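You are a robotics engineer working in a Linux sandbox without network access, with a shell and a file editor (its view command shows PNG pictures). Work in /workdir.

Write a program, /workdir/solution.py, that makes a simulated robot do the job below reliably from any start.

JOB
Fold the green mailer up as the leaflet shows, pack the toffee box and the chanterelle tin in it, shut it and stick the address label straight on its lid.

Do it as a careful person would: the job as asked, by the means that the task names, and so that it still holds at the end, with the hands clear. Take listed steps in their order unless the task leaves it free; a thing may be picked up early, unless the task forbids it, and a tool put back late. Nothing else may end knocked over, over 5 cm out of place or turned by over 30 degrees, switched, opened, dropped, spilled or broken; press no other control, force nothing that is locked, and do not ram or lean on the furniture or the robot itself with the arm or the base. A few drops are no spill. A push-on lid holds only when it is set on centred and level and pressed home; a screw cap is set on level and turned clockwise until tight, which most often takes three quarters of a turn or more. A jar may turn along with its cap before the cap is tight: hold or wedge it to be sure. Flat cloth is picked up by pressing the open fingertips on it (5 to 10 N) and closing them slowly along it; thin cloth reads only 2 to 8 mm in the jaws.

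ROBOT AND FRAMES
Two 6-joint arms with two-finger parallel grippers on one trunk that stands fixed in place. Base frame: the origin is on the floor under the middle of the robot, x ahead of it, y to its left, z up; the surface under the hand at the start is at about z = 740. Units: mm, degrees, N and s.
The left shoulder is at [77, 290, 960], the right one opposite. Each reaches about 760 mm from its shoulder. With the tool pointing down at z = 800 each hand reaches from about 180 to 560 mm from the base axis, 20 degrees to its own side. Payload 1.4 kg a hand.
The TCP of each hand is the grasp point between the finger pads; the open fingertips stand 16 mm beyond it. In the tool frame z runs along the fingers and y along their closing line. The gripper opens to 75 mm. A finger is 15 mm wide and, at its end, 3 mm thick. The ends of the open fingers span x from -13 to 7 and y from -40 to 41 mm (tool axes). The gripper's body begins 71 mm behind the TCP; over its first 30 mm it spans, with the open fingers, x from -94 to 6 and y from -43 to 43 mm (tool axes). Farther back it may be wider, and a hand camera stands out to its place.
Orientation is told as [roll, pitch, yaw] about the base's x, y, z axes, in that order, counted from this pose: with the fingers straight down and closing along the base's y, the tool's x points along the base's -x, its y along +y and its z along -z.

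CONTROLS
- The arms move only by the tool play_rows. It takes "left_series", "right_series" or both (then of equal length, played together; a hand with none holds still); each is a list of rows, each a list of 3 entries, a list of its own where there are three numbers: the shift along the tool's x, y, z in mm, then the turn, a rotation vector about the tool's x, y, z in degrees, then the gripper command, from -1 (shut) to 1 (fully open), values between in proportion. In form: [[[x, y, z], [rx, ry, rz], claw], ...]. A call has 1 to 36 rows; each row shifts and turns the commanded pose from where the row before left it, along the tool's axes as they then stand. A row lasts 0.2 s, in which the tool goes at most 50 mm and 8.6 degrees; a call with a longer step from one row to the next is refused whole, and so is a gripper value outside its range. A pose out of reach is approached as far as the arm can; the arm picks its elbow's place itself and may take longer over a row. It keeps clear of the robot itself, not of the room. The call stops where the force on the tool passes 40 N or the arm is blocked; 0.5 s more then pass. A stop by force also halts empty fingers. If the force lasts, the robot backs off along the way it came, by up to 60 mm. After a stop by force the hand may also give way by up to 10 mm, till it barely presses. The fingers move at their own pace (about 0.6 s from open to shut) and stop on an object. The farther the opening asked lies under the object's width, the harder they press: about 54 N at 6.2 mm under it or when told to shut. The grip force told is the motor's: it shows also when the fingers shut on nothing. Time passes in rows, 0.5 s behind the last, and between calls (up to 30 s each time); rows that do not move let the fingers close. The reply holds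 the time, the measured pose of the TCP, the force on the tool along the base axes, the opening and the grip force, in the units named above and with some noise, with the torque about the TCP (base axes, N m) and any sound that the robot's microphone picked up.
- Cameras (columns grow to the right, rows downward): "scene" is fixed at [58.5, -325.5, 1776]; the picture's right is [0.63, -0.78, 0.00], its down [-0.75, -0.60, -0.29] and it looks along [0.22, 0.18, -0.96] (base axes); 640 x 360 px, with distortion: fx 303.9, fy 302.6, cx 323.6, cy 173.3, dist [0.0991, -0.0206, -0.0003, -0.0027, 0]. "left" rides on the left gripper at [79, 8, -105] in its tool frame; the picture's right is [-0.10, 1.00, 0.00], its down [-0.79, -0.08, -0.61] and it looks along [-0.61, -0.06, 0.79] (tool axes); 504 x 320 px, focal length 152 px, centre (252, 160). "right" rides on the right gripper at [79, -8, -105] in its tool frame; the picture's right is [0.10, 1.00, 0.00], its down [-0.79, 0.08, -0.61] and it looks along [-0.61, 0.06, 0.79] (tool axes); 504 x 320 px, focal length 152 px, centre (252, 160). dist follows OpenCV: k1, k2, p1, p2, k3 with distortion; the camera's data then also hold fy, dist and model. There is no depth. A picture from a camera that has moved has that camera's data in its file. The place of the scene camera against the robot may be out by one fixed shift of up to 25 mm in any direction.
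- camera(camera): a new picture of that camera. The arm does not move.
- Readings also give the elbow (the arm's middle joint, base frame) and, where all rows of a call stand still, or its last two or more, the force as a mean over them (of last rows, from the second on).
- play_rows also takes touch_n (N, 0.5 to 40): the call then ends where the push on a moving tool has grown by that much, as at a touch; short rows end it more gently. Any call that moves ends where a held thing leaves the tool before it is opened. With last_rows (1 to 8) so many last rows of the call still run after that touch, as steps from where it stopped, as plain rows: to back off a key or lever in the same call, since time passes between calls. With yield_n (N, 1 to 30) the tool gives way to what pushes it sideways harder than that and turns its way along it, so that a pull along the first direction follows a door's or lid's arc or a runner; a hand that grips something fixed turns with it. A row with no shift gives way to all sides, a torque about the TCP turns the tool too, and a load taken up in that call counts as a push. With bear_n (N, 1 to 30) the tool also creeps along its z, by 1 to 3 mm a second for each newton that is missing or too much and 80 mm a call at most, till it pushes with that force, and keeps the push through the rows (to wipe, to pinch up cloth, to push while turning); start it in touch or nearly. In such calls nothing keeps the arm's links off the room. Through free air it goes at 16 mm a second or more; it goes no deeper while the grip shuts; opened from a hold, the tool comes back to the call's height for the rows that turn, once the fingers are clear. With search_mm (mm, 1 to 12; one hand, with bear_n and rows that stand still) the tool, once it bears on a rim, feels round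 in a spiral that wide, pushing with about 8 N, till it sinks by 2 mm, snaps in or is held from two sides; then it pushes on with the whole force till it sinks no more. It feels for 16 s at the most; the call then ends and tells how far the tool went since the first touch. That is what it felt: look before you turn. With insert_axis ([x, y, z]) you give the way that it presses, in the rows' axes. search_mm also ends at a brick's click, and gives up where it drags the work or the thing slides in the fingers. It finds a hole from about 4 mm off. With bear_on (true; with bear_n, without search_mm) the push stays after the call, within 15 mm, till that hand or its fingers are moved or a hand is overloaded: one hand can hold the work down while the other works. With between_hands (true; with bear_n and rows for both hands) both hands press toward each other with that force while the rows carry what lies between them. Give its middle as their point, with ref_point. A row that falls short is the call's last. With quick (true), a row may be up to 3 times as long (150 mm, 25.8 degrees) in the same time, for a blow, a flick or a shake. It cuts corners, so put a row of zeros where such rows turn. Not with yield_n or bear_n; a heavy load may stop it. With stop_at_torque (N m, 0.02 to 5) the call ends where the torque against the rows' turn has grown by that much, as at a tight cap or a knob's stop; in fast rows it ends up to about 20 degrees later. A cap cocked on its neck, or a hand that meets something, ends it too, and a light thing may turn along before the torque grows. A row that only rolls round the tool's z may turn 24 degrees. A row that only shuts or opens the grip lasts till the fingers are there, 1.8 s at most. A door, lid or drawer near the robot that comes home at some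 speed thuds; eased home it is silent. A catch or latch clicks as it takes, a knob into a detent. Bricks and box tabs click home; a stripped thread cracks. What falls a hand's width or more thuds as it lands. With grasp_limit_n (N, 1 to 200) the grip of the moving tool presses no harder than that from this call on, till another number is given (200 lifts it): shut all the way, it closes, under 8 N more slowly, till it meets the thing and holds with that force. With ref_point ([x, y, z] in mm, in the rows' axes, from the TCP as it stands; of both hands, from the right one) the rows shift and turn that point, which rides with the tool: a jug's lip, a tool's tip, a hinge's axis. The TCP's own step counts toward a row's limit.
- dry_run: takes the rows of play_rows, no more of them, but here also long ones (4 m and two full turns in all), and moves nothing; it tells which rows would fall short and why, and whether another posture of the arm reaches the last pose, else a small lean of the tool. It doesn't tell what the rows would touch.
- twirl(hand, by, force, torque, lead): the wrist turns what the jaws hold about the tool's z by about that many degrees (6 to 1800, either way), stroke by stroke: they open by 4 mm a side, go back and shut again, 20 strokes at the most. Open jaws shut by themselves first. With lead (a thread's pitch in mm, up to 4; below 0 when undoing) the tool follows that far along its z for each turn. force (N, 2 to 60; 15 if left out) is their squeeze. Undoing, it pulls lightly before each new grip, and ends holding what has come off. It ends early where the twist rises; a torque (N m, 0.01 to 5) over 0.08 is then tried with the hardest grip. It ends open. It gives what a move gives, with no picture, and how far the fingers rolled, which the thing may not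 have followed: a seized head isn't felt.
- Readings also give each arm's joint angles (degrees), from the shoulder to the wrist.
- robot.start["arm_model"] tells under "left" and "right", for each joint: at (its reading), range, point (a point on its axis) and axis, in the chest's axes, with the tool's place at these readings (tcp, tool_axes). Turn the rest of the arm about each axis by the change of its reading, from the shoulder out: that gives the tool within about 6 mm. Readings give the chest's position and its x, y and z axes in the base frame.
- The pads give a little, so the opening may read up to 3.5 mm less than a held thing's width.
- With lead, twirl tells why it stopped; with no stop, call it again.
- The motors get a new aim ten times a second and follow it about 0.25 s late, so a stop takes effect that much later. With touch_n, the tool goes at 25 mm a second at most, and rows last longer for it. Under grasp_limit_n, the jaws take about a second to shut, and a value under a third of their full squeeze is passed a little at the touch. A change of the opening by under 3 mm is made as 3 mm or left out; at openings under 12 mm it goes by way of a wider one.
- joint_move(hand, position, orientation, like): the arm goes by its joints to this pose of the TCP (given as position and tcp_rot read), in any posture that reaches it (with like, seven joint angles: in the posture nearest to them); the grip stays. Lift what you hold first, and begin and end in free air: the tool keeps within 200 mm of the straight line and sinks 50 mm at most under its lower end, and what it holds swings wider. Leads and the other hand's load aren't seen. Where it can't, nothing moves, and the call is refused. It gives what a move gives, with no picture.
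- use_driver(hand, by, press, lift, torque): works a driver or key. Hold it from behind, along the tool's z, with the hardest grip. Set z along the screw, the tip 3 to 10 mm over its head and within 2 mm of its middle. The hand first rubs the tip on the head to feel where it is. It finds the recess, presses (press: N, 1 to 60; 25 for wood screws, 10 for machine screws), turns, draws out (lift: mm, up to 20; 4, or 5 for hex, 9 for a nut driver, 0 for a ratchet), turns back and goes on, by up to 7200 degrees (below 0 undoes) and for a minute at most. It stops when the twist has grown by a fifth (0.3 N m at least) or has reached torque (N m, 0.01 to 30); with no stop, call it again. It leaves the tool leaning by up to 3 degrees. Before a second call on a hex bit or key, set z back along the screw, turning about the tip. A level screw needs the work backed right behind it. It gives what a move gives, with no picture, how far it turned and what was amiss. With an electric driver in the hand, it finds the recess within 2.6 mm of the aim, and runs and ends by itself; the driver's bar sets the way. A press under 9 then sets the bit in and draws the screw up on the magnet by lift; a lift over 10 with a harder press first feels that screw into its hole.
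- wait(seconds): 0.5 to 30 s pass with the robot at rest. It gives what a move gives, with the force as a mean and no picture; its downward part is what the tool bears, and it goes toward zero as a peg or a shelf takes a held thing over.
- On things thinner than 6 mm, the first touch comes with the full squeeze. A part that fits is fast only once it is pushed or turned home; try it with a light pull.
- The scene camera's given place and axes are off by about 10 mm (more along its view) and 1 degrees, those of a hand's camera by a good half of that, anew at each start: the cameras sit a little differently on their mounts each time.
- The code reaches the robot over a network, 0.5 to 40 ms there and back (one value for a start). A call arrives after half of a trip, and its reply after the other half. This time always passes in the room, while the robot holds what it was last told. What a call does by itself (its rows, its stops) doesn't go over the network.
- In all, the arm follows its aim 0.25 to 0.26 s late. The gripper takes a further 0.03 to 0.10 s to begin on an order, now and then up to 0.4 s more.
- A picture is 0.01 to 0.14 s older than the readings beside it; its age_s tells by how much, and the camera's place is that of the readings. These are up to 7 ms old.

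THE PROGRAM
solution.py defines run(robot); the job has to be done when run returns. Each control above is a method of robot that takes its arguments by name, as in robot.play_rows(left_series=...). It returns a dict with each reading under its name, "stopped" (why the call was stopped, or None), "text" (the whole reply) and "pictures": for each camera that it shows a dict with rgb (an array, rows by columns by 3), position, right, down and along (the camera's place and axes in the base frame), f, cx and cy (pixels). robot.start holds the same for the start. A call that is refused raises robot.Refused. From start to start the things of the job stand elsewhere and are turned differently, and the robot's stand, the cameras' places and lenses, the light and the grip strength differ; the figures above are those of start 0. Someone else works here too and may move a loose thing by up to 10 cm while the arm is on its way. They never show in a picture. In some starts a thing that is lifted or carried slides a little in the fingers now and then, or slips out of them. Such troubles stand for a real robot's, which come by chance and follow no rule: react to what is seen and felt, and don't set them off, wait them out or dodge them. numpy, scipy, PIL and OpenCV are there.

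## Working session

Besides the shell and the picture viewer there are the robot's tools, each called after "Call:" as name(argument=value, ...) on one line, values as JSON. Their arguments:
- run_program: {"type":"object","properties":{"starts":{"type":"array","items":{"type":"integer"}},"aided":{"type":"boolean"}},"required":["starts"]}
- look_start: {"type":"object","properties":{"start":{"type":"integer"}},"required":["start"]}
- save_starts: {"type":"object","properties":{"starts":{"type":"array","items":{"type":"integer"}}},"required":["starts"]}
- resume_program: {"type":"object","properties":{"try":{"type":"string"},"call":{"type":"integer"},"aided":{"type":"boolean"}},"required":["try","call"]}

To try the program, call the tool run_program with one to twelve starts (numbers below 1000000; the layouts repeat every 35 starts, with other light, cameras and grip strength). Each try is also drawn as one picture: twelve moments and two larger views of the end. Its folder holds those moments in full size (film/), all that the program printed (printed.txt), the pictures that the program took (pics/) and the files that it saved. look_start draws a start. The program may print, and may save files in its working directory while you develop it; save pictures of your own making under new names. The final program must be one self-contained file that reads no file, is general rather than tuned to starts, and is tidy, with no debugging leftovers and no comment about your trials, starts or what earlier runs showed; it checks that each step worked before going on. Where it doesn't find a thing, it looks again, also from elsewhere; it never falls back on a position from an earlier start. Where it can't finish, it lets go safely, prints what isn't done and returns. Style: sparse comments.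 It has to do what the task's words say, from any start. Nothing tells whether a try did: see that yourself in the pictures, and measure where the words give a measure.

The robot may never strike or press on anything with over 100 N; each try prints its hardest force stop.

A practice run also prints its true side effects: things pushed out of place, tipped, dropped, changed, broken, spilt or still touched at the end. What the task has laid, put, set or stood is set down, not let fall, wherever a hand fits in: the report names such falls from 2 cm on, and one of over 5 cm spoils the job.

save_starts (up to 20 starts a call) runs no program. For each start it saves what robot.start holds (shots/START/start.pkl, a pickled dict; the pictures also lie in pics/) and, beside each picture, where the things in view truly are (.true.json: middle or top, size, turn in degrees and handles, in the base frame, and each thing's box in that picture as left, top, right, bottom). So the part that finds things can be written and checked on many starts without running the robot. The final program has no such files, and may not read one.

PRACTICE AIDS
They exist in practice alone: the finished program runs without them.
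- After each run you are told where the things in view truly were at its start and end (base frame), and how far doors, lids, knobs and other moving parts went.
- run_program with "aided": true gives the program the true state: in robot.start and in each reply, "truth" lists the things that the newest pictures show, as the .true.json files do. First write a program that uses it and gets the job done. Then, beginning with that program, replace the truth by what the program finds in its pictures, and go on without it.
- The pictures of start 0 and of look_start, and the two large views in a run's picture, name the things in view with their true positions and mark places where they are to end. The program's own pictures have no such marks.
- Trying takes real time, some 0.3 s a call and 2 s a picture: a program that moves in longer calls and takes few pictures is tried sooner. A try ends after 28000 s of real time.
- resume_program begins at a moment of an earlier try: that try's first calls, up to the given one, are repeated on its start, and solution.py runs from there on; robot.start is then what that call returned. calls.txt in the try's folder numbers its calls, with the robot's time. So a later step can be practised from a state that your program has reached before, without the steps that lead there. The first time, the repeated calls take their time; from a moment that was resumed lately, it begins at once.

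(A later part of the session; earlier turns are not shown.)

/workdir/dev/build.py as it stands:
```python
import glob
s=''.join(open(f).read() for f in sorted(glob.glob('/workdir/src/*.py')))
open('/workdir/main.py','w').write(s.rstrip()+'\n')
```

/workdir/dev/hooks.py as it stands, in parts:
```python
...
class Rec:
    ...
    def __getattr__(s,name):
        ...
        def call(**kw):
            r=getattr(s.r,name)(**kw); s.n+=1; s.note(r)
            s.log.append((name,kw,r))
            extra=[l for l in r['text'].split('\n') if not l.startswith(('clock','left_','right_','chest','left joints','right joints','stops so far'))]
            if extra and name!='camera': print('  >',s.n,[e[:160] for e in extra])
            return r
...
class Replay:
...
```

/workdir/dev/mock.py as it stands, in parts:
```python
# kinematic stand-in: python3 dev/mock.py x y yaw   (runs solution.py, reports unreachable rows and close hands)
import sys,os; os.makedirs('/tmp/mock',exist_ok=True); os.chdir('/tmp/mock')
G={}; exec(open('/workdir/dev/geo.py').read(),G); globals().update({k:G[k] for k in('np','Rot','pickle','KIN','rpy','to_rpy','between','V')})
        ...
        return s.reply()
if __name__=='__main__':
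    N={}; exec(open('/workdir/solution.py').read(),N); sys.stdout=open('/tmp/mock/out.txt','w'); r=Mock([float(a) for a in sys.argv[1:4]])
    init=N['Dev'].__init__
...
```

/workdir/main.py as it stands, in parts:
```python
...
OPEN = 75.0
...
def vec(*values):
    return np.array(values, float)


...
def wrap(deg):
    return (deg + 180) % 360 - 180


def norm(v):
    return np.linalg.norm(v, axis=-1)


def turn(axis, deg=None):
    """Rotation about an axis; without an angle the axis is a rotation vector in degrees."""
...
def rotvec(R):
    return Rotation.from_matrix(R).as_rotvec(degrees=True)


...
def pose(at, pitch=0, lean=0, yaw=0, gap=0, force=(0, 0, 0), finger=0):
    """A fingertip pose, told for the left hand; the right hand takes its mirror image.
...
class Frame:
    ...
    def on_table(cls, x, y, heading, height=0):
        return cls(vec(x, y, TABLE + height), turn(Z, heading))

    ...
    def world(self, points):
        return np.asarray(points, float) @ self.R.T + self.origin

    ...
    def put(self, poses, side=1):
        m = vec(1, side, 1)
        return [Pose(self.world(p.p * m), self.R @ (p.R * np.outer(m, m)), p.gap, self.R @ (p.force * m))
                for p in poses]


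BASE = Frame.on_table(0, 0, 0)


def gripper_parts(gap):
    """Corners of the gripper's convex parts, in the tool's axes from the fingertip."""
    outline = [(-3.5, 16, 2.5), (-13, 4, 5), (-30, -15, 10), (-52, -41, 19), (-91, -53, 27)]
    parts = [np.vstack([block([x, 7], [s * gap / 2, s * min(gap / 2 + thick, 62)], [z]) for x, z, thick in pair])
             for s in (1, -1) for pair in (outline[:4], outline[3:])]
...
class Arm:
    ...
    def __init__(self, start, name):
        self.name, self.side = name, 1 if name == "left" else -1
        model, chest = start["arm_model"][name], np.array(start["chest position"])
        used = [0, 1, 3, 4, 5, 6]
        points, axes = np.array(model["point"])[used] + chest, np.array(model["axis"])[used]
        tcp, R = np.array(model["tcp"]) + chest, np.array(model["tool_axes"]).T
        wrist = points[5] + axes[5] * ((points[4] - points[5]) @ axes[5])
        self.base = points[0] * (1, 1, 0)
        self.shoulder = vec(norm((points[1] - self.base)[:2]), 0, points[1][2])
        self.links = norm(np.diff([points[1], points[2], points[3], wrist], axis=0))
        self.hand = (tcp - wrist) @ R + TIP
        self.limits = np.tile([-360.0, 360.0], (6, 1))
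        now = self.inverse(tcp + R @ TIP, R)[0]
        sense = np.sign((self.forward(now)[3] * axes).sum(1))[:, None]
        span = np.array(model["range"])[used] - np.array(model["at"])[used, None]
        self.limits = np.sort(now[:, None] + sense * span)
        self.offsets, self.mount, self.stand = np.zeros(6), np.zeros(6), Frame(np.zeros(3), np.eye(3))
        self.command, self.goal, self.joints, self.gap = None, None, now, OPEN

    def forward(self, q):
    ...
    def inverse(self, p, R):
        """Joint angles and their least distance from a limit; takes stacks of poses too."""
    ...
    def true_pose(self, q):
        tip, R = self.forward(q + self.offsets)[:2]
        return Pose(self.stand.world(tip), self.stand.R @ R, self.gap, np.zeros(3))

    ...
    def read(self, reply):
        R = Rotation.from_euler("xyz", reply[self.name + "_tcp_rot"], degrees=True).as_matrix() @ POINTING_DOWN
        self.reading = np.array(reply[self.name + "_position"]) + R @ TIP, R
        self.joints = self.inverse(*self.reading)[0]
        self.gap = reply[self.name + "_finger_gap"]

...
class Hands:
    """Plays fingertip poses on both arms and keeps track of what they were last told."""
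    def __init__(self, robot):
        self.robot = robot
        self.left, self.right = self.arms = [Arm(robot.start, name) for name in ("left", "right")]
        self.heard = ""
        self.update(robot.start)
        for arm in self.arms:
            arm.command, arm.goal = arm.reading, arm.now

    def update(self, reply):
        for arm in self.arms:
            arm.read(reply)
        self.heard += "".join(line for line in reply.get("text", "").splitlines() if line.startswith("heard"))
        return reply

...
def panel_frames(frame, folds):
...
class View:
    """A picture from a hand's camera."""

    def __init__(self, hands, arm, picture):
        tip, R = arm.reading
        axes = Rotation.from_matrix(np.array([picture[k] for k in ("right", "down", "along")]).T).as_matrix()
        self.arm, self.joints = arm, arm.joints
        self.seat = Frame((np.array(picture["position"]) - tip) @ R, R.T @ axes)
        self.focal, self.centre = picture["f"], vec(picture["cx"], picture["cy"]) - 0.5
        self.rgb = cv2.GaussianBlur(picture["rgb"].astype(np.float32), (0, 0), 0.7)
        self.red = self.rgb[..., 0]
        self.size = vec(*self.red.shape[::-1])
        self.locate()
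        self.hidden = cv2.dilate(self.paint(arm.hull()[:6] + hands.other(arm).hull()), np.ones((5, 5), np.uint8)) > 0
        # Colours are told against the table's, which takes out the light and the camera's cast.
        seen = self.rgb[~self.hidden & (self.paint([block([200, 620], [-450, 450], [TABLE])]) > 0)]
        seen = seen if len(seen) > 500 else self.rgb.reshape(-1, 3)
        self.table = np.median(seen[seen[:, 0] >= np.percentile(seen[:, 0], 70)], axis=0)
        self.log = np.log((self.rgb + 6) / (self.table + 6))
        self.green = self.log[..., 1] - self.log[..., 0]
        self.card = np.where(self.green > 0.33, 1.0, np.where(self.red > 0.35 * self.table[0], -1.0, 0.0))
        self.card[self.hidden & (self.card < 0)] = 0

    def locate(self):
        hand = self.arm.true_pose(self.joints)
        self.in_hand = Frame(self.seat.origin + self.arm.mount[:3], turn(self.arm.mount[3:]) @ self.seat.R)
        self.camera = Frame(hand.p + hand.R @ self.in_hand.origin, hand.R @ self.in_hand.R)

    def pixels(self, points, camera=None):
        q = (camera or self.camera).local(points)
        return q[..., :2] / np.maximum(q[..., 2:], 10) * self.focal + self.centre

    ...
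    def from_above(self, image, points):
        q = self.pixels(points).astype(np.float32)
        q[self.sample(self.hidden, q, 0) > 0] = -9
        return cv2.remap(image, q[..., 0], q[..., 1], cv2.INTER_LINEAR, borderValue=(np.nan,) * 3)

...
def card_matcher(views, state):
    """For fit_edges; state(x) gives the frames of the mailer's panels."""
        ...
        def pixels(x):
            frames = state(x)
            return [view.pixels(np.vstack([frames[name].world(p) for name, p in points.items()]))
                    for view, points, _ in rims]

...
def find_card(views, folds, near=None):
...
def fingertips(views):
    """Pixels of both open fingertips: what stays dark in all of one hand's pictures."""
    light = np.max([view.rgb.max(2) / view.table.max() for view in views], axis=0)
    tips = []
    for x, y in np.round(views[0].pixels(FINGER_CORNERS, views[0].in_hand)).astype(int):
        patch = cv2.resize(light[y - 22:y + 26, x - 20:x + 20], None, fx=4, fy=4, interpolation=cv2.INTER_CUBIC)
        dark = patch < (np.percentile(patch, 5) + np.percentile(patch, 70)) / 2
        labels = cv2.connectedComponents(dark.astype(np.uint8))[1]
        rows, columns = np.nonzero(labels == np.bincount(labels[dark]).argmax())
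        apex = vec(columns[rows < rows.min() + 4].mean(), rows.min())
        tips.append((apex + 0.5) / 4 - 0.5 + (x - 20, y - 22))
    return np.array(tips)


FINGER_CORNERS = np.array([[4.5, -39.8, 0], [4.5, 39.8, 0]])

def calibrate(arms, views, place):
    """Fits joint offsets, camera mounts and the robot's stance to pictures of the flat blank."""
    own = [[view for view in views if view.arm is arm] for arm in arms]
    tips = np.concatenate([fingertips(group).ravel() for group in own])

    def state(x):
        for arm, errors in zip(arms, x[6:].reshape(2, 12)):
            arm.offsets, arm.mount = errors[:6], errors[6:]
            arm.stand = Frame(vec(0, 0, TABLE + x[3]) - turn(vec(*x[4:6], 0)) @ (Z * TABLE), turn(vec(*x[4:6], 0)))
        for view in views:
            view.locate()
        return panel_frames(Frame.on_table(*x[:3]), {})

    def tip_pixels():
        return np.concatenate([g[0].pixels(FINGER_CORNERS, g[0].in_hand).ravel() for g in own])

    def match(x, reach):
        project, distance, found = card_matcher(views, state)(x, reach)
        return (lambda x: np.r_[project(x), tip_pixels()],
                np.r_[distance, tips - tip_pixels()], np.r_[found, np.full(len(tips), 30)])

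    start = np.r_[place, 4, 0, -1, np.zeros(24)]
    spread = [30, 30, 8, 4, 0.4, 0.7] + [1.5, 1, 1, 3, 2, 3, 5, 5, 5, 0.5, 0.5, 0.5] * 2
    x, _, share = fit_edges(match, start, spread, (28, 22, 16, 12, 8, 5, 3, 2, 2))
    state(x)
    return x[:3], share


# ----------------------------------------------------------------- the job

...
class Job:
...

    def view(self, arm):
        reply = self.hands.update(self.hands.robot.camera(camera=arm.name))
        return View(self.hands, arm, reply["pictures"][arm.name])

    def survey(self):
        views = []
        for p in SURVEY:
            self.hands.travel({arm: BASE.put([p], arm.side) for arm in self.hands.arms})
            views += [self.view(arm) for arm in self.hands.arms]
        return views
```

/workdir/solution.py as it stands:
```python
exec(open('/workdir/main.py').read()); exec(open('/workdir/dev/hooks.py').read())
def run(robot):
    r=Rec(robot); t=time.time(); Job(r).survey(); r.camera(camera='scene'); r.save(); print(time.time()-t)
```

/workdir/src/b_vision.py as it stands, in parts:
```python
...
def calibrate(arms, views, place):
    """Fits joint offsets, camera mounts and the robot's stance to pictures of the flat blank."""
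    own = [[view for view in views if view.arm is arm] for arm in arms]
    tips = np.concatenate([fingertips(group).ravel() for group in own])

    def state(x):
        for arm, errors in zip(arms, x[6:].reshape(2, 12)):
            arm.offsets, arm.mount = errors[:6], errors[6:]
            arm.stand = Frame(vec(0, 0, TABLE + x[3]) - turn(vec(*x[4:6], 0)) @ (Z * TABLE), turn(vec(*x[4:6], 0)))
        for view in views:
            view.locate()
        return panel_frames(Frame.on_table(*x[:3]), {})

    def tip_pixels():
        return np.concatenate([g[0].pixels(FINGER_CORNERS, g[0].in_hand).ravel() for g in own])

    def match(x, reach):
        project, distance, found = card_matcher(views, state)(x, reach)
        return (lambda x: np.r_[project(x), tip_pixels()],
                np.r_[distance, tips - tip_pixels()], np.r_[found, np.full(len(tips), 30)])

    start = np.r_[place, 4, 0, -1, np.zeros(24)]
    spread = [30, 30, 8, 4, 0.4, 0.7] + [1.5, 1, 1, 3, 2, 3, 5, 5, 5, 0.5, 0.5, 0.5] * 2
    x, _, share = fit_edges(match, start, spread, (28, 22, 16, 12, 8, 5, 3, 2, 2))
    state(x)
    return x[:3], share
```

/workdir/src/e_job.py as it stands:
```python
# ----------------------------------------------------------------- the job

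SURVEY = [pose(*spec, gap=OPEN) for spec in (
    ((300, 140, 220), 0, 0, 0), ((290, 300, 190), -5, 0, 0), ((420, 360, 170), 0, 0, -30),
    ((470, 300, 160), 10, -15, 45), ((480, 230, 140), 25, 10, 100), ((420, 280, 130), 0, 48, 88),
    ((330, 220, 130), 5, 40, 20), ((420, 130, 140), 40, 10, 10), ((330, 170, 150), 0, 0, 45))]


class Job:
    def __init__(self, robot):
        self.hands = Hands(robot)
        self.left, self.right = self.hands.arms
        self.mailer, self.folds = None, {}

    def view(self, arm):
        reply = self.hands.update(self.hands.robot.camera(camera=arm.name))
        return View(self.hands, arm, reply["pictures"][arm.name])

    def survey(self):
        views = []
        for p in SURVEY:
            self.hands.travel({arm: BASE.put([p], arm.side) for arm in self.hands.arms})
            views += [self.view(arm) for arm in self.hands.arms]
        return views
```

```bash
cd /workdir; cat runs/064_start0/pics/00[12]_left.json | head -c 700; echo; python3 - <<'EOF'
import re
s=open('/workdir/src/a_base.py').read()
s=s.replace('''        self.command, self.goal, self.joints, self.gap = None, None, now, OPEN
''','''        self.read(start)
        self.command, self.goal = self.reading, self.now
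        tip, R = self.reading
        camera = camera_frame(start["pictures"][name])
        self.seat = Frame((camera.origin - tip) @ R, R.T @ camera.R)
''')
s=s.replace('''        self.update(robot.start)
        for arm in self.arms:
            arm.command, arm.goal = arm.reading, arm.now
''','')
s=s.replace('''BASE = Frame.on_table(0, 0, 0)
''','''BASE = Frame.on_table(0, 0, 0)


def camera_frame(picture):
    axes = np.array([picture[name] for name in ("right", "down", "along")]).T
    return Frame(vec(*picture["position"]), Rotation.from_matrix(axes).as_matrix())
''')
open('/workdir/src/a_base.py','w').write(s)
s=open('/workdir/src/b_vision.py').read()
s=s.replace('''    def __init__(self, hands, arm, picture):
        tip, R = arm.reading
        axes = Rotation.from_matrix(np.array([picture[k] for k in ("right", "down", "along")]).T).as_matrix()
        self.arm, self.joints = arm, arm.joints
        self.seat = Frame((np.array(picture["position"]) - tip) @ R, R.T @ axes)
''','''    def __init__(self, hands, arm):
        picture = hands.robot.camera(camera=arm.name)["pictures"][arm.name]
        told = camera_frame(picture)
        R = told.R @ arm.seat.R.T
        self.arm, self.joints = arm, arm.inverse(told.origin - R @ arm.seat.origin, R)[0]
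''')
s=s.replace("self.in_hand = Frame(self.seat.origin + self.arm.mount[:3], turn(self.arm.mount[3:]) @ self.seat.R)","seat, mount = self.arm.seat, self.arm.mount\n        self.in_hand = Frame(seat.origin + mount[:3], turn(mount[3:]) @ seat.R)")
open('/workdir/src/b_vision.py','w').write(s)
s=open('/workdir/src/e_job.py').read()
s=s.replace('''    def view(self, arm):
        reply = self.hands.update(self.hands.robot.camera(camera=arm.name))
        return View(self.hands, arm, reply["pictures"][arm.name])

''','').replace("self.view(arm)","View(self.hands, arm)")
open('/workdir/src/e_job.py','w').write(s)
EOF
python3 dev/build.py
cat > dev/mock2.py <<'EOF'
# kinematic stand-in for main.py: python3 dev/mock2.py start   (runs solution.py; start pictures stand in for all pictures)
import sys,os,pickle,numpy as np
from scipy.spatial.transform import Rotation as Rot
R0=np.diag([-1.,1,-1])
class Mock:
    Refused=RuntimeError
    def __init__(s,st):
        s.start=pickle.load(open(f'/workdir/shots/{st}/start.pkl','rb')); s.H=('left','right'); s.n=0
        s.pose={h:(np.array(s.start[h+'_position']),Rot.from_euler('xyz',s.start[h+'_tcp_rot'],degrees=True).as_matrix()@R0) for h in s.H}; s.gap={h:75 for h in s.H}; s.p0=dict(s.pose); s.hook=None
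    def reply(s):
        s.n+=1; r=dict(s.start,stopped=None,text='',truth=[]); r.pop('pictures')
        for h in s.H: r.update({h+'_position':s.pose[h][0],h+'_tcp_rot':Rot.from_matrix(s.pose[h][1]@R0).as_euler('xyz',degrees=True),h+'_finger_gap':s.gap[h]})
        return r
    def camera(s,camera):
        s.n+=1; p=dict(s.start['pictures'][camera])
        if camera in s.H:
            (a,A),(b,B)=s.p0[camera],s.pose[camera]; Q=B@A.T; p['position']=b+Q@(p['position']-a)
            for k in('right','down','along'): p[k]=Q@p[k]
        return dict(pictures={camera:p},text='',stopped=None,truth=[])
    def wait(s,seconds): assert .5<=seconds<=30; return s.reply()
    def play_rows(s,left_series=None,right_series=None,**kw):
        S={h:x for h,x in(('left',left_series),('right',right_series)) if x}; assert len(set(map(len,S.values())))==1
        for i in range(max(map(len,S.values()))):
            for h,x in S.items():
                p,R=s.pose[h]; t,w,g=x[i]; assert len(x)<=36 and np.linalg.norm(t)<=50 and np.linalg.norm(w)<=8.6 and -1<=g<=1,(s.n,h,x[i])
                s.pose[h]=p+R@t,R@Rot.from_rotvec(w,degrees=True).as_matrix(); s.gap[h]=(g+1)*37.5
            if s.hook: s.hook(s)
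        return s.reply()
if __name__=='__main__':
    os.makedirs('/tmp/mock',exist_ok=True); os.chdir('/tmp/mock')
    N={}; exec(open('/workdir/solution.py').read(),N); r=Mock(int(sys.argv[1])); N['run'](r); print('ok',r.n)
EOF
python3 dev/mock2.py 10
```

```text
{"position": [221.2, 147.5, 1079.7], "right": [0.0982, 0.9952, 0.0037], "down": [0.7874, -0.08, 0.6113], "along": [0.6086, -0.0572, -0.7915], "f": 151.7, "cx": 252.0, "cy": 160.0, "age_s": 0.101}
  > 1 ['']
  > 4 ['']
  > 7 ['']
  > 10 ['']
  > 13 ['']
  > 16 ['']
  > 19 ['']
  > 22 ['']
  > 25 ['']
0.35483312606811523
ok 28
```

Call:
run_program(starts=[16], aided=true)

```text
start 16: the program ran to its end; ended at 26 s after 28 calls; force stops 0; side effects: none; picture: runs/065_start16/film.png
truly, at the start (base frame, mm): green mailer middle [571.0, 8.0, 741.0], turned 84.0 degrees; toffee box middle [544.0, 350.0, 749.0], turned 96.0 degrees; green mailer inside top [567.0, 9.0, 743.0], turned 84.0 degrees; chanterelle tin middle [412.0, 383.0, 749.0], turned 139.0 degrees; address label middle [437.0, -359.0, 815.0], turned -123.0 degrees; green mailer left lid wing middle [388.0, -79.0, 741.0], turned to 0.0 degrees (shut 90.0, open 0.0); green mailer right lid wing middle [409.0, 129.0, 741.0], turned to 0.0 degrees (shut 90.0, open 0.0); green mailer tuck flap middle [318.0, 33.0, 741.0], turned to -0.0 degrees (shut 90.0, open 0.0); green mailer lid middle [399.0, 25.0, 741.0], turned to -0.0 degrees (shut 90.0, open 0.0); green mailer left back ear middle [474.0, -98.0, 741.0], turned to 0.0 degrees (shut 90.0, open 0.0); green mailer right back ear middle [497.0, 131.0, 741.0], turned to 0.0 degrees (shut 90.0, open 0.0); green mailer back wall middle [484.0, 17.0, 741.0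], turned to -0.0 degrees (shut 90.0, open 0.0); green mailer left outer wall middle [559.0, -115.0, 741.0], turned to -0.0 degrees (shut 90.0, open 0.0); green mailer left wall top middle [556.0, -149.0, 741.0], turned to 0.0 degrees (shut 90.0, open 0.0); green mailer right wall top middle [586.0, 165.0, 741.0], turned to 0.0 degrees (shut 90.0, open 0.0); green mailer right inner wall middle [589.0, 199.0, 741.0], turned to 0.0 degrees (shut 90.0, open 0.0)
truly, at the end (base frame, mm): green mailer middle [571.0, 8.0, 741.0], turned 84.0 degrees; toffee box middle [544.0, 350.0, 749.0], turned 96.0 degrees; green mailer inside top [567.0, 9.0, 743.0], turned 84.0 degrees; chanterelle tin middle [412.0, 383.0, 749.0], turned 139.0 degrees; address label middle [437.0, -359.0, 815.0], turned -123.0 degrees; green mailer right lid wing middle [409.0, 129.0, 741.0], turned to 0.0 degrees (shut 90.0, open 0.0); green mailer left lid wing middle [388.0, -79.0, 741.0], turned to 0.0 degrees (shut 90.0, open 0.0); green mailer tuck flap middle [318.0, 33.0, 741.0], turned to -0.0 degrees (shut 90.0, open 0.0); green mailer lid middle [399.0, 25.0, 741.0], turned to -0.0 degrees (shut 90.0, open 0.0); green mailer left back ear middle [474.0, -98.0, 741.0], turned to 0.0 degrees (shut 90.0, open 0.0); green mailer right back ear middle [497.0, 131.0, 741.0], turned to 0.0 degrees (shut 90.0, open 0.0); green mailer back wall middle [484.0, 17.0, 741.0], turned to -0.0 degrees (shut 90.0, open 0.0); label feeder middle [459.0, -373.0, 777.0], turned -123.0 degrees; green mailer left inner wall middle [552.0, -182.0, 741.0], turned to 0.0 degrees (shut 90.0, open 0.0); green mailer left wall top middle [556.0, -149.0, 741.0], turned to 0.0 degrees (shut 90.0, open 0.0); green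 mailer left outer wall middle [559.0, -115.0, 741.0], turned to -0.0 degrees (shut 90.0, open 0.0)
truly, parts that move: green mailer left lid wing turns from 90 (shut) to 0 (open) degrees: 0 at the start, 0 to 0 on the way, 0 at the end; green mailer right lid wing turns from 90 (shut) to 0 (open) degrees: 0 at the start, 0 to 0 on the way, 0 at the end; green mailer tuck flap turns from 90 (shut) to 0 (open) degrees: -0 at the start, -0 to -0 on the way, -0 at the end; green mailer lid turns from 90 (shut) to 0 (open) degrees: -0 at the start, -0 to -0 on the way, -0 at the end; green mailer left back ear turns from 90 (shut) to 0 (open) degrees: 0 at the start, 0 to 0 on the way, 0 at the end; green mailer right back ear turns from 90 (shut) to 0 (open) degrees: 0 at the start, 0 to 0 on the way, 0 at the end; green mailer back wall turns from 90 (shut) to 0 (open) degrees: -0 at the start, -0 to -0 on the way, -0 at the end; green mailer left outer wall turns from 90 (shut) to 0 (open) degrees: -0 at the start, -0 to -0 on the way, -0 at the end
55.35457110404968
```

```bash
cd /workdir; python3 dev/view.py last 0.6 4 '0*_left@0,0,504,320' '0*_right'
```

```text
/workdir/runs/065_start16 20 (960, 1208, 3)
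```

View /tmp/a.png

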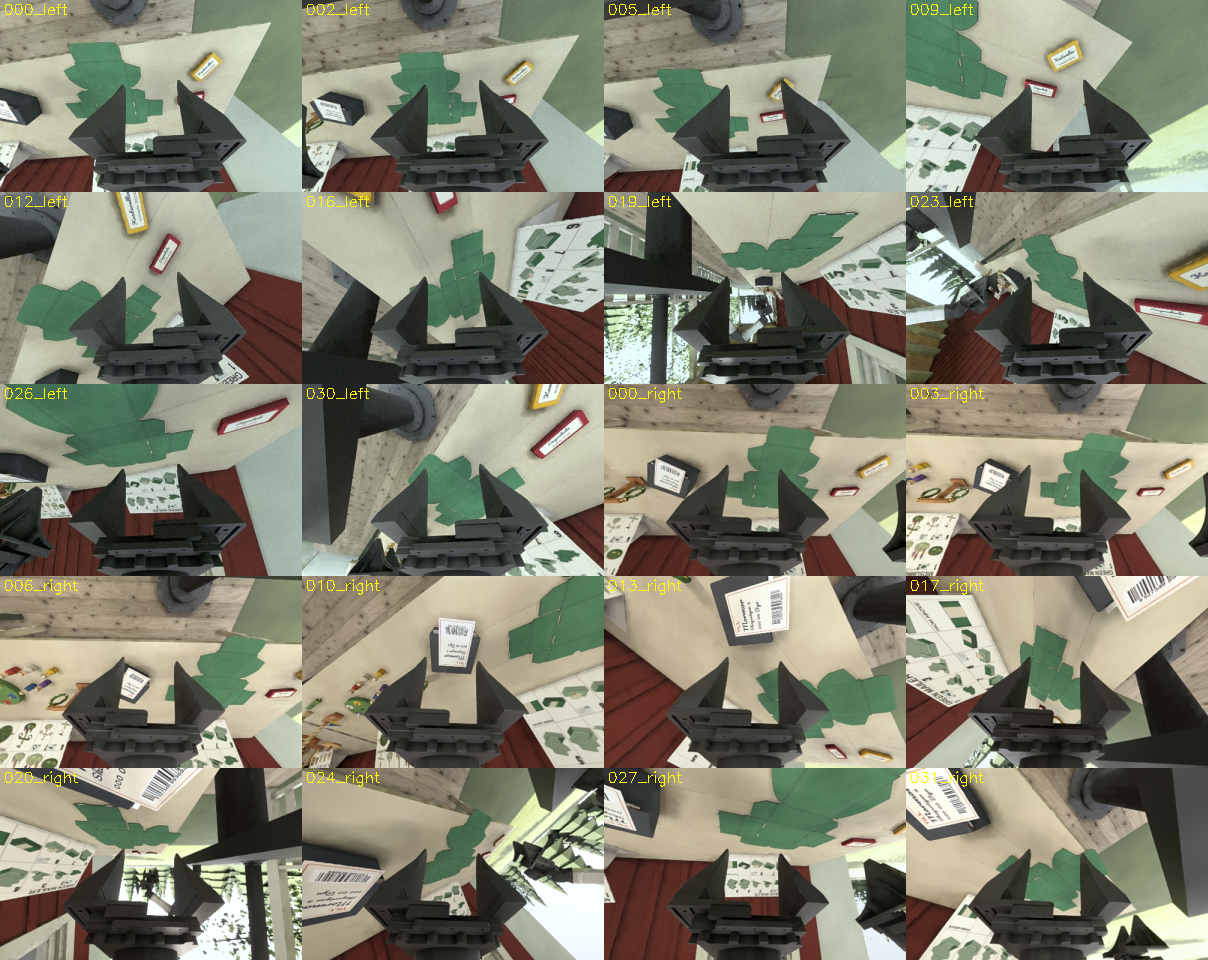

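```bash
cd /workdir; sed -i "s/if not l.startswith(('clock'/if l and not l.startswith(('clock'/" dev/hooks.py
cat > /tmp/t3.py <<'EOF'
exec(open('/workdir/main.py').read()); exec(open('/workdir/dev/hooks.py').read())
import sys
for run in sys.argv[1:]:
    r=Rec(Replay(run)); j=Job(r); views=j.survey(); t=time.time()
    near=find_card(views,{}); t1=time.time()
    place,share=calibrate(j.hands.arms,views,near); m=r.truth['green mailer']
    print(run,near,place,share,m['centre'],wrap(m['yaw']+90),t1-t,time.time()-t1)
    for a in j.hands.arms: print('  ',a.offsets,a.mount,a.stand.world(vec(400,0,740)),rotvec(a.stand.R))
EOF
python3 /tmp/t3.py runs/065*
```

```text
runs/065_start16 [ 576.    8. -182.] [ 563.3   11.6 -185.5] 0.8742837883383889 [571.0, 8.0, 741.0] 174.0 12.480252504348755 3.0222744941711426
   [ 0.1 -0.2  0.1  0.8 -0.4  1.8] [-9.2  0.2  6.4 -0.1 -0.   0.1] [400.    0.  737.2] [ 0.   0.1 -0. ]
   [-0.2  0.1  0.1  0.8 -1.   3.4] [-5.1  1.7  2.2 -0.5 -0.3 -0.1] [400.    0.  737.2] [ 0.   0.1 -0. ]
```

```bash
cd /workdir; sed -i 's/start = np.r_\[place, 4, 0, -1, np.zeros(24)\]/start = np.r_[place, 4, 0, 1, np.zeros(24)]/' src/b_vision.py; python3 dev/build.py; sed -i 's/find_card(views,{})/find_card(views[:4],{})/' /tmp/t3.py; python3 /tmp/t3.py runs/065*; cat dev/vis.py | tail -40; ls /tmp/cal* /tmp/*.py
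```

```text
runs/065_start16 [ 576.    8. -182.] [ 563.3   11.5 -185.5] 0.8735244519392917 [571.0, 8.0, 741.0] 174.0 4.087986707687378 5.062258958816528
   [ 0.1 -0.4  0.3  0.8 -0.4  1.8] [-9.2  0.2  6.5 -0.1 -0.   0.1] [400.    0.  736.4] [ 0.   0.3 -0. ]
   [-0.2 -0.1  0.2  0.7 -1.   3.4] [-5.1  1.7  2.3 -0.5 -0.3 -0.1] [400.    0.  736.4] [ 0.   0.3 -0. ]
        cv2.fillConvexPoly(mask,cv2.convexHull(np.clip((q+.25)*32,-2e5,2e5).astype(np.int32)),1,shift=4)
    out=[]
    for k,(P,D) in EDGE.items():
        q=[v.px(w(k,P,z)) for z in(-1.5,1.5)]; t=v.px(w(k,P+D,1.5))-q[1]; n=np.c_[t[:,1],-t[:,0]]; n/=np.linalg.norm(n,axis=1)[:,None]+1e-9
        c=v.px(w(k,P.mean(0)[None],0)); n*=np.sign(((q[1]-c)*n).sum(1))[:,None]
        top=((q[1]-q[0])*n).sum(1)>0; e=np.where(top[:,None],q[1],q[0])
        ok=(e>3).all(1)&(e<[W_-4,H-4]).all(1)
        for d in(1.2,2.5,4): ok&=v.at(mask,(e+n*d+.25)*2)==0
        ok&=v.at(mask,(e-n*2.5+.25)*2)>0
        if ok.any(): out.append((k,np.c_[P,np.where(top,1.5,-1.5)][ok],n[ok]))
    return out
def place(out,Rm,cm,a):
    X=poses(a); return np.vstack([(P@X[k][0].T+X[k][1]) for k,P,_ in out])@Rm.T+cm
def edges(v,q,n,N):
    t=np.arange(-N-3,N+3.01,.5); Q=q[:,None]+n[:,None]*t[None,:,None]
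    r=v.at(v.red,Q); g=v.at(v.green,Q)
    sc=(r[:,8:-4]-r[:,4:-8])*(g[:,1:-11]>.33)*(g[:,11:-1]<.3)*(r[:,11:-1]>80); t=t[6:-6]
    i=(np.minimum(sc,60)*np.exp(-.5*(t/N)**2)+sc*.02).argmax(1); k=np.arange(len(q))
    gr=np.maximum(r[:,7:-5]-r[:,5:-7],0)**2*(np.abs(t-t[i][:,None])<=2)
    return (gr*t).sum(1)/(gr.sum(1)+1e-6),sc[k,i]>20
def fit(v,state,x0,sig,reach=(14,10,7,5,3,2,2)):
    """state(x) -> (R, origin, angles) of the mailer"""
    x=np.array(x0,float); sig=np.array(sig,float)
    for N in reach:
        out=outline(v,*state(x))
        if not out: return x,0,9,None
        n=np.vstack([o[2] for o in out]); f=lambda x:v.px(place(out,*state(x))); q=f(x); d,ok=edges(v,q,n,N)
        J=np.array([((f(x+np.eye(len(x))[i]*.1)-q)*n).sum(1)/.1 for i in range(len(x))]).T; dx=np.zeros(len(x))
        for it in range(8):
            e=d-J@dx; w=ok/(1+(e/max(.5,N*.7*.7**it))**2)
            A=J.T@(J*w[:,None])+np.diag(4/sig**2); dx=np.linalg.solve(A,J.T@(w*d)-4*(x-x0)/sig**2)
        x+=dx
    v.dbg=(q,n,d,ok,e,out)
    return x,int((ok&(abs(e)<1)).sum()),float(np.sqrt((w*e*e).sum()/(w.sum()+1e-9))),np.linalg.inv(A)
def draw(v,Rm,cm,a,sc=2):
    im=cv2.resize(v.rgb[:,:,::-1],None,fx=sc,fy=sc,interpolation=cv2.INTER_CUBIC); X=poses(a)
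    for k in PAN:
        q=v.px((lift(np.array(PAN[k][3],float),1.5)@X[k][0].T+X[k][1])@Rm.T+cm)
        cv2.polylines(im,[np.clip(((q+.5)*sc-.5)*16,-1e5,1e5).astype(np.int32)],True,(255,0,255),1,cv2.LINE_AA,4)
    return im
/tmp/a.py
/tmp/c1.py
/tmp/c2.py
/tmp/c3.py
/tmp/c4.py
/tmp/c5.py
/tmp/c6.py
/tmp/e.py
/tmp/fit.py
/tmp/ft.py
/tmp/g.py
/tmp/ik.py
/tmp/k.py
/tmp/lab.py
/tmp/lab2.py
/tmp/lg.py
/tmp/pl.py
/tmp/rect.py
/tmp/t.py
/tmp/t1.py
/tmp/t2.py
/tmp/t3.py
/tmp/tab.py
/tmp/top.py
/tmp/top2.py
/tmp/tri.pyls: cannot access '/tmp/cal*': No such file or directory
```

```bash
cd /workdir; cat > /tmp/t4.py <<'EOF'
src=open('/workdir/main.py').read()
exec(src); exec(open('/workdir/dev/hooks.py').read())
import sys
run=sys.argv[1]
r=Rec(Replay(run)); j=Job(r); views=j.survey(); m=r.truth['green mailer']; true=vec(*m['centre'][:2],wrap(m['yaw']+90))
near=find_card(views[:4],{}); 
W=[pose((400,50,0),0,45,0),pose((400,50,30),0,40,90),pose((400,100,30),30,0,0),pose((400,50,0),0,-15,0),pose((500,50,0),30,30,0)]
def rep(place,share):
    print(place,round(share,3),true)
    out=[]
    for a in j.hands.arms:
        print('  ',a.offsets,a.mount,a.stand.world(vec(400,0,740)),rotvec(a.stand.R))
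        for p in BASE.put(W,a.side): out.append(a.true_pose(a.inverse(p.p,p.R)[0]).p-p.p)
    print('  res',[ (lambda pr,d,f:(int(f.sum()),round(float(np.median(abs(d[f>0]))),1)))(*card_matcher([v],lambda x:panel_frames(Frame.on_table(*x),{}))(place,3)) for v in views])
    print('  tips',[(fingertips([v for v in views if v.arm is a])-views[i].pixels(FINGER_CORNERS,views[i].in_hand)).ravel() for i,a in enumerate(j.hands.arms)])
    return np.array(out)
a=rep(*calibrate(j.hands.arms,views,near))
exec(src[src.index('def calibrate'):src.index('# ----------------------------------------------------------------- the job')].replace('[30, 30, 8,','[.3,.3,.3,'))
b=rep(*calibrate(j.hands.arms,views,true))
print(np.c_[a,b,a-b])
EOF
python3 /tmp/t4.py runs/065*
```

```text
[ 563.3   11.5 -185.5] 0.874 [571.   8. 174.]
   [ 0.1 -0.4  0.3  0.8 -0.4  1.8] [-9.2  0.2  6.5 -0.1 -0.   0.1] [400.    0.  736.4] [ 0.   0.3 -0. ]
   [-0.2 -0.1  0.2  0.7 -1.   3.4] [-5.1  1.7  2.3 -0.5 -0.3 -0.1] [400.    0.  736.4] [ 0.   0.3 -0. ]
  res [(186, 0.3), (180, 0.2), (130, 0.7), (151, 0.4), (108, 0.3), (90, 0.4), (139, 0.4), (123, 0.3), (125, 0.8), (119, 0.5), (230, 0.4), (214, 0.5), (166, 0.3), (180, 0.3), (179, 0.3), (185, 0.3), (98, 0.2), (71, 0.3)]
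  tips [array([-0.2,  0.1,  0.1,  0.2]), array([-0.2,  0.1,  0.2,  0.3])]
[570.5   8.  174.1] 0.85 [571.   8. 174.]
   [ 0.1  0.8 -0.6  0.2 -0.2  2. ] [-8.8 -0.3  6.7 -0.3 -0.3 -0.1] [400.    0.  738.5] [0.1 0.6 0. ]
   [-0.8  0.4 -0.1  0.3 -1.1  3.2] [-5.2  2.   2.4 -0.3 -0.3  0.1] [400.    0.  738.5] [0.1 0.6 0. ]
  res [(184, 0.4), (182, 0.4), (129, 0.4), (146, 0.4), (92, 1.6), (89, 0.9), (138, 0.5), (122, 0.5), (128, 0.8), (121, 0.7), (223, 0.6), (211, 0.5), (164, 0.4), (180, 0.3), (186, 0.4), (184, 0.6), (99, 0.6), (72, 0.4)]
  tips [array([-0.1,  0.3,  0.2,  0.2]), array([-0.2,  0.1,  0.1,  0.4])]
[[-1.8  3.4 -3.8  1.2  2.2 -6.3 -3.   1.2  2.5]
 [-0.6  3.4 -3.2  3.6  0.8 -4.6 -4.2  2.6  1.4]
 [-2.1  5.5 -2.9  1.9  2.3 -3.9 -4.   3.3  1. ]
 [-1.4  5.2  0.   0.5  3.1 -4.4 -1.9  2.1  4.4]
 [-1.7  4.5 -4.5  1.4  2.8 -7.3 -3.2  1.7  2.8]
 [-3.2  1.3  0.7  0.8 -1.6  0.5 -4.1  3.   0.2]
 [-6.8 -0.6 -3.  -1.9 -2.9 -2.5 -4.9  2.3 -0.4]
 [-4.   1.7 -4.9  0.2 -0.4 -4.4 -4.2  2.  -0.5]
 [-3.8  1.4 -3.  -0.  -0.9 -4.3 -3.8  2.3  1.2]
 [-4.3  1.7 -3.2 -0.1 -2.  -3.6 -4.2  3.7  0.4]]
```

```bash
cd /workdir; cat /tmp/c6.py | cut -c1-260; ls -t /tmp/c?.py
```

```text
exec(open('/workdir/dev/vis.py').read())
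from scipy.optimize import least_squares
OB=pickle.load(open('/tmp/ob.pk','rb')); rv=lambda x:Rot.from_rotvec(x,degrees=True).as_matrix()
np.set_printoptions(precision=2)
NS=4; NG=20
def un(x): return x[:NG],x[NG:NG+NS*6].reshape(NS,6),x[NG+NS*6:].reshape(NS,2,-1)
def cam(G,S,H,o):
    g,w,e=o['g'],o['w'],o['e']
    sag=V(0,G[0]*g[1]+G[1]*w[1]+G[2]*e[1],G[3]*g[2]+G[4]*w[2],G[5]*g[3],G[6]*g[4],G[7]*g[5])/300+V(0,0,0,G[8],G[9],G[10])*np.tanh(g/10)
    dq=np.radians(H[:6]+sag*(1+H[12])); p=o['tp']+dq@np.cross(o['A'],o['tp']-o['PP']); Rt=o['tR']
    for i in range(5,-1,-1): Rt=Rot.from_rotvec(dq[i]*o['A'][i]).as_matrix()@Rt
    return p,Rt,p+Rt@(o['cp']+H[6:9]),Rt@rv(H[9:12])@o['cR']
def one(x,o):
    G,S,H=un(x); S=S[o['si']]; H=H[o['si'],o['hi']]; _,_,p,Rc=cam(G,S,H,o)
    Q=((o['P']*V(1+G[14]/100,1+G[14]/100,1))@(rv(V(S[4],S[5],S[2]))@o['R']).T+o['c']+V(S[0],S[1],S[3])-p)@Rc; u=Q[:,:2]/Q[:,2:]; u=u*(1+(G[11]+H[13])/100+G[12]/100*(u*u).sum(1,keepdims=True))
    return ((u*o['f']+o['cc']-o['q'])*o['n']).sum(1)+G[13]
for name,sg,ss,sh in (('joint',[3]*8+[1e-3]*3+[1e-3]*2+[1,1e-3],[1,1,.6,1e-3,1e-3,1e-3],[1e-3,1e-3]),('+back,f',[3]*8+[1]*3+[2]*2+[1,1e-3],[1,1,.6,1e-3,1e-3,1e-3],[1e-3,1e-3]),('+stand',[3]*8+[1]*3+[2]*2+[1,1e-3],[1,1,.6,5,1,1],[1e-3,1e-3]),('+fs',[3]*8+[1]*3+
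    sig=np.r_[sg,[1e-3]*(NG-len(sg)),ss*NS,([3]*6+[5]*3+[.6]*3+sh)*(2*NS)]
    r=least_squares(lambda x:np.r_[np.concatenate([one(x,o) for o in OB]),2*x/sig],np.zeros(len(sig)),x_scale=sig,max_nfev=6); G,S,H=un(r.x)
    print(name,'rms %.2f'%np.sqrt(np.mean(r.fun[:-len(sig)]**2)),G[:15]); print(S); 
print(H.reshape(8,-1))
/tmp/c6.py
/tmp/c5.py
/tmp/c4.py
/tmp/c3.py
/tmp/c1.py
/tmp/c2.py
```

```bash
cd /workdir; grep -n "o\['g'\]\|'g':\|g=" /tmp/c5.py /tmp/c4.py /tmp/c3.py | cut -c1-330 | head -5; time python3 /tmp/c6.py 2>&1 | grep rms
```

```text
/tmp/c5.py:17:            g=lev(tp+tR@V(-30,0,-90)); w=lev(PP[4]); e=lev(PP[2])
/tmp/c5.py:18:            OB.append(dict(si=si,hi=hi,c=c,R=R,f=v.f,cc=v.c,tp=tp,tR=tR,cp=tR.T@(v.p-tp),cR=tR.T@v.R,PP=PP,A=A,g=g,w=w,e=e,P=P[ok],q=(q+n*d[:,None])[ok],n=n[ok],own=np.sqrt(np.mean(d[ok]**2)),fk=p0-tp,qq=qq))
/tmp/c4.py:3:S=4; vv,uu=np.meshgrid(np.arange(-130,292,1/S),np.arange(-5,235,1/S),indexing='ij')
/tmp/c3.py:21:        sig=np.r_[[3]*6,[4]*3,[.6]*3,[1]*6,[2,2,2],[.5]*3]
joint rms 0.71 [ 1.   -1.74  1.7   0.37  0.99  0.28  1.3   1.99  0.    0.    0.   -0.   -0.   -0.29  0.  ]
+back,f rms 0.70 [ 0.63 -1.35  1.64  1.18  0.09 -0.37  0.6   0.03  0.04  0.07  0.07 -0.38 -0.14 -0.26  0.  ]
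+stand rms 0.58 [-0.22  1.13 -0.26  1.16 -1.5   0.54  1.72 -1.41  0.04  0.08  0.11 -0.1  -0.15 -0.33  0.  ]
+fs rms 0.67 [-0.49  0.91 -0.08  1.68 -1.92  0.1   0.87 -1.16  0.09  0.11  0.04  0.01 -0.07 -0.46  0.83]
real	1m37.820s
user	1m46.012s
sys	0m0.784s
```

```bash
cd /workdir; python3 dev/view.py last 2.2 3 '010_right@150,40,350,200' '009_left@170,60,370,220' '013_right@160,0,360,160'
```

```text
/workdir/runs/065_start16 3 (352, 1320, 3)
```

View /tmp/a.png

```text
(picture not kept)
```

```bash
cd /workdir; cat > /tmp/t5.py <<'EOF'
exec(open('/workdir/main.py').read()); exec(open('/workdir/dev/hooks.py').read())
import sys,json; sys.path.insert(0,'/workdir/dev'); from mock2 import Mock
ims=[]
for st in range(0,38):
    r=Mock(st); H=Hands(r); T={}
    for f in glob.glob(f'/workdir/shots/{st}/pics/*.true.json'):
        for t in json.load(open(f))['things']: T[t['name']]=t
    row=[]
    for a,n in ((H.left,'toffee box'),(H.left,'chanterelle tin'),(H.right,'address label')):
        v=View(H,a); c=vec(*T[n]['centre']); g=np.stack(np.meshgrid(np.arange(90,-90,-3.),np.arange(90,-90,-3.),indexing='ij'),-1)
        P=np.concatenate([g,np.zeros(g.shape[:2]+(1,))],-1)+c
        row.append(np.nan_to_num(v.from_above(v.rgb,P)))
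    ims.append(np.vstack(row))
    if st%6==0: print(st,v.table)
out=np.vstack([np.hstack(ims[:19]),np.hstack(ims[19:])]); cv2.imwrite('/tmp/a.png',out[...,::-1].astype(np.uint8))
EOF
python3 /tmp/t5.py; cp /tmp/a.png /tmp/b.png
```

```text
0 [212.4 196.8 175.2]
6 [206.5 186.5 155.2]
12 [177.8 172.1 155.5]
18 [160.1 154.6 141.8]
24 [153.1 144.6 122.9]
30 [189.  192.4 178.1]
36 [189.5 182.1 169.1]
```

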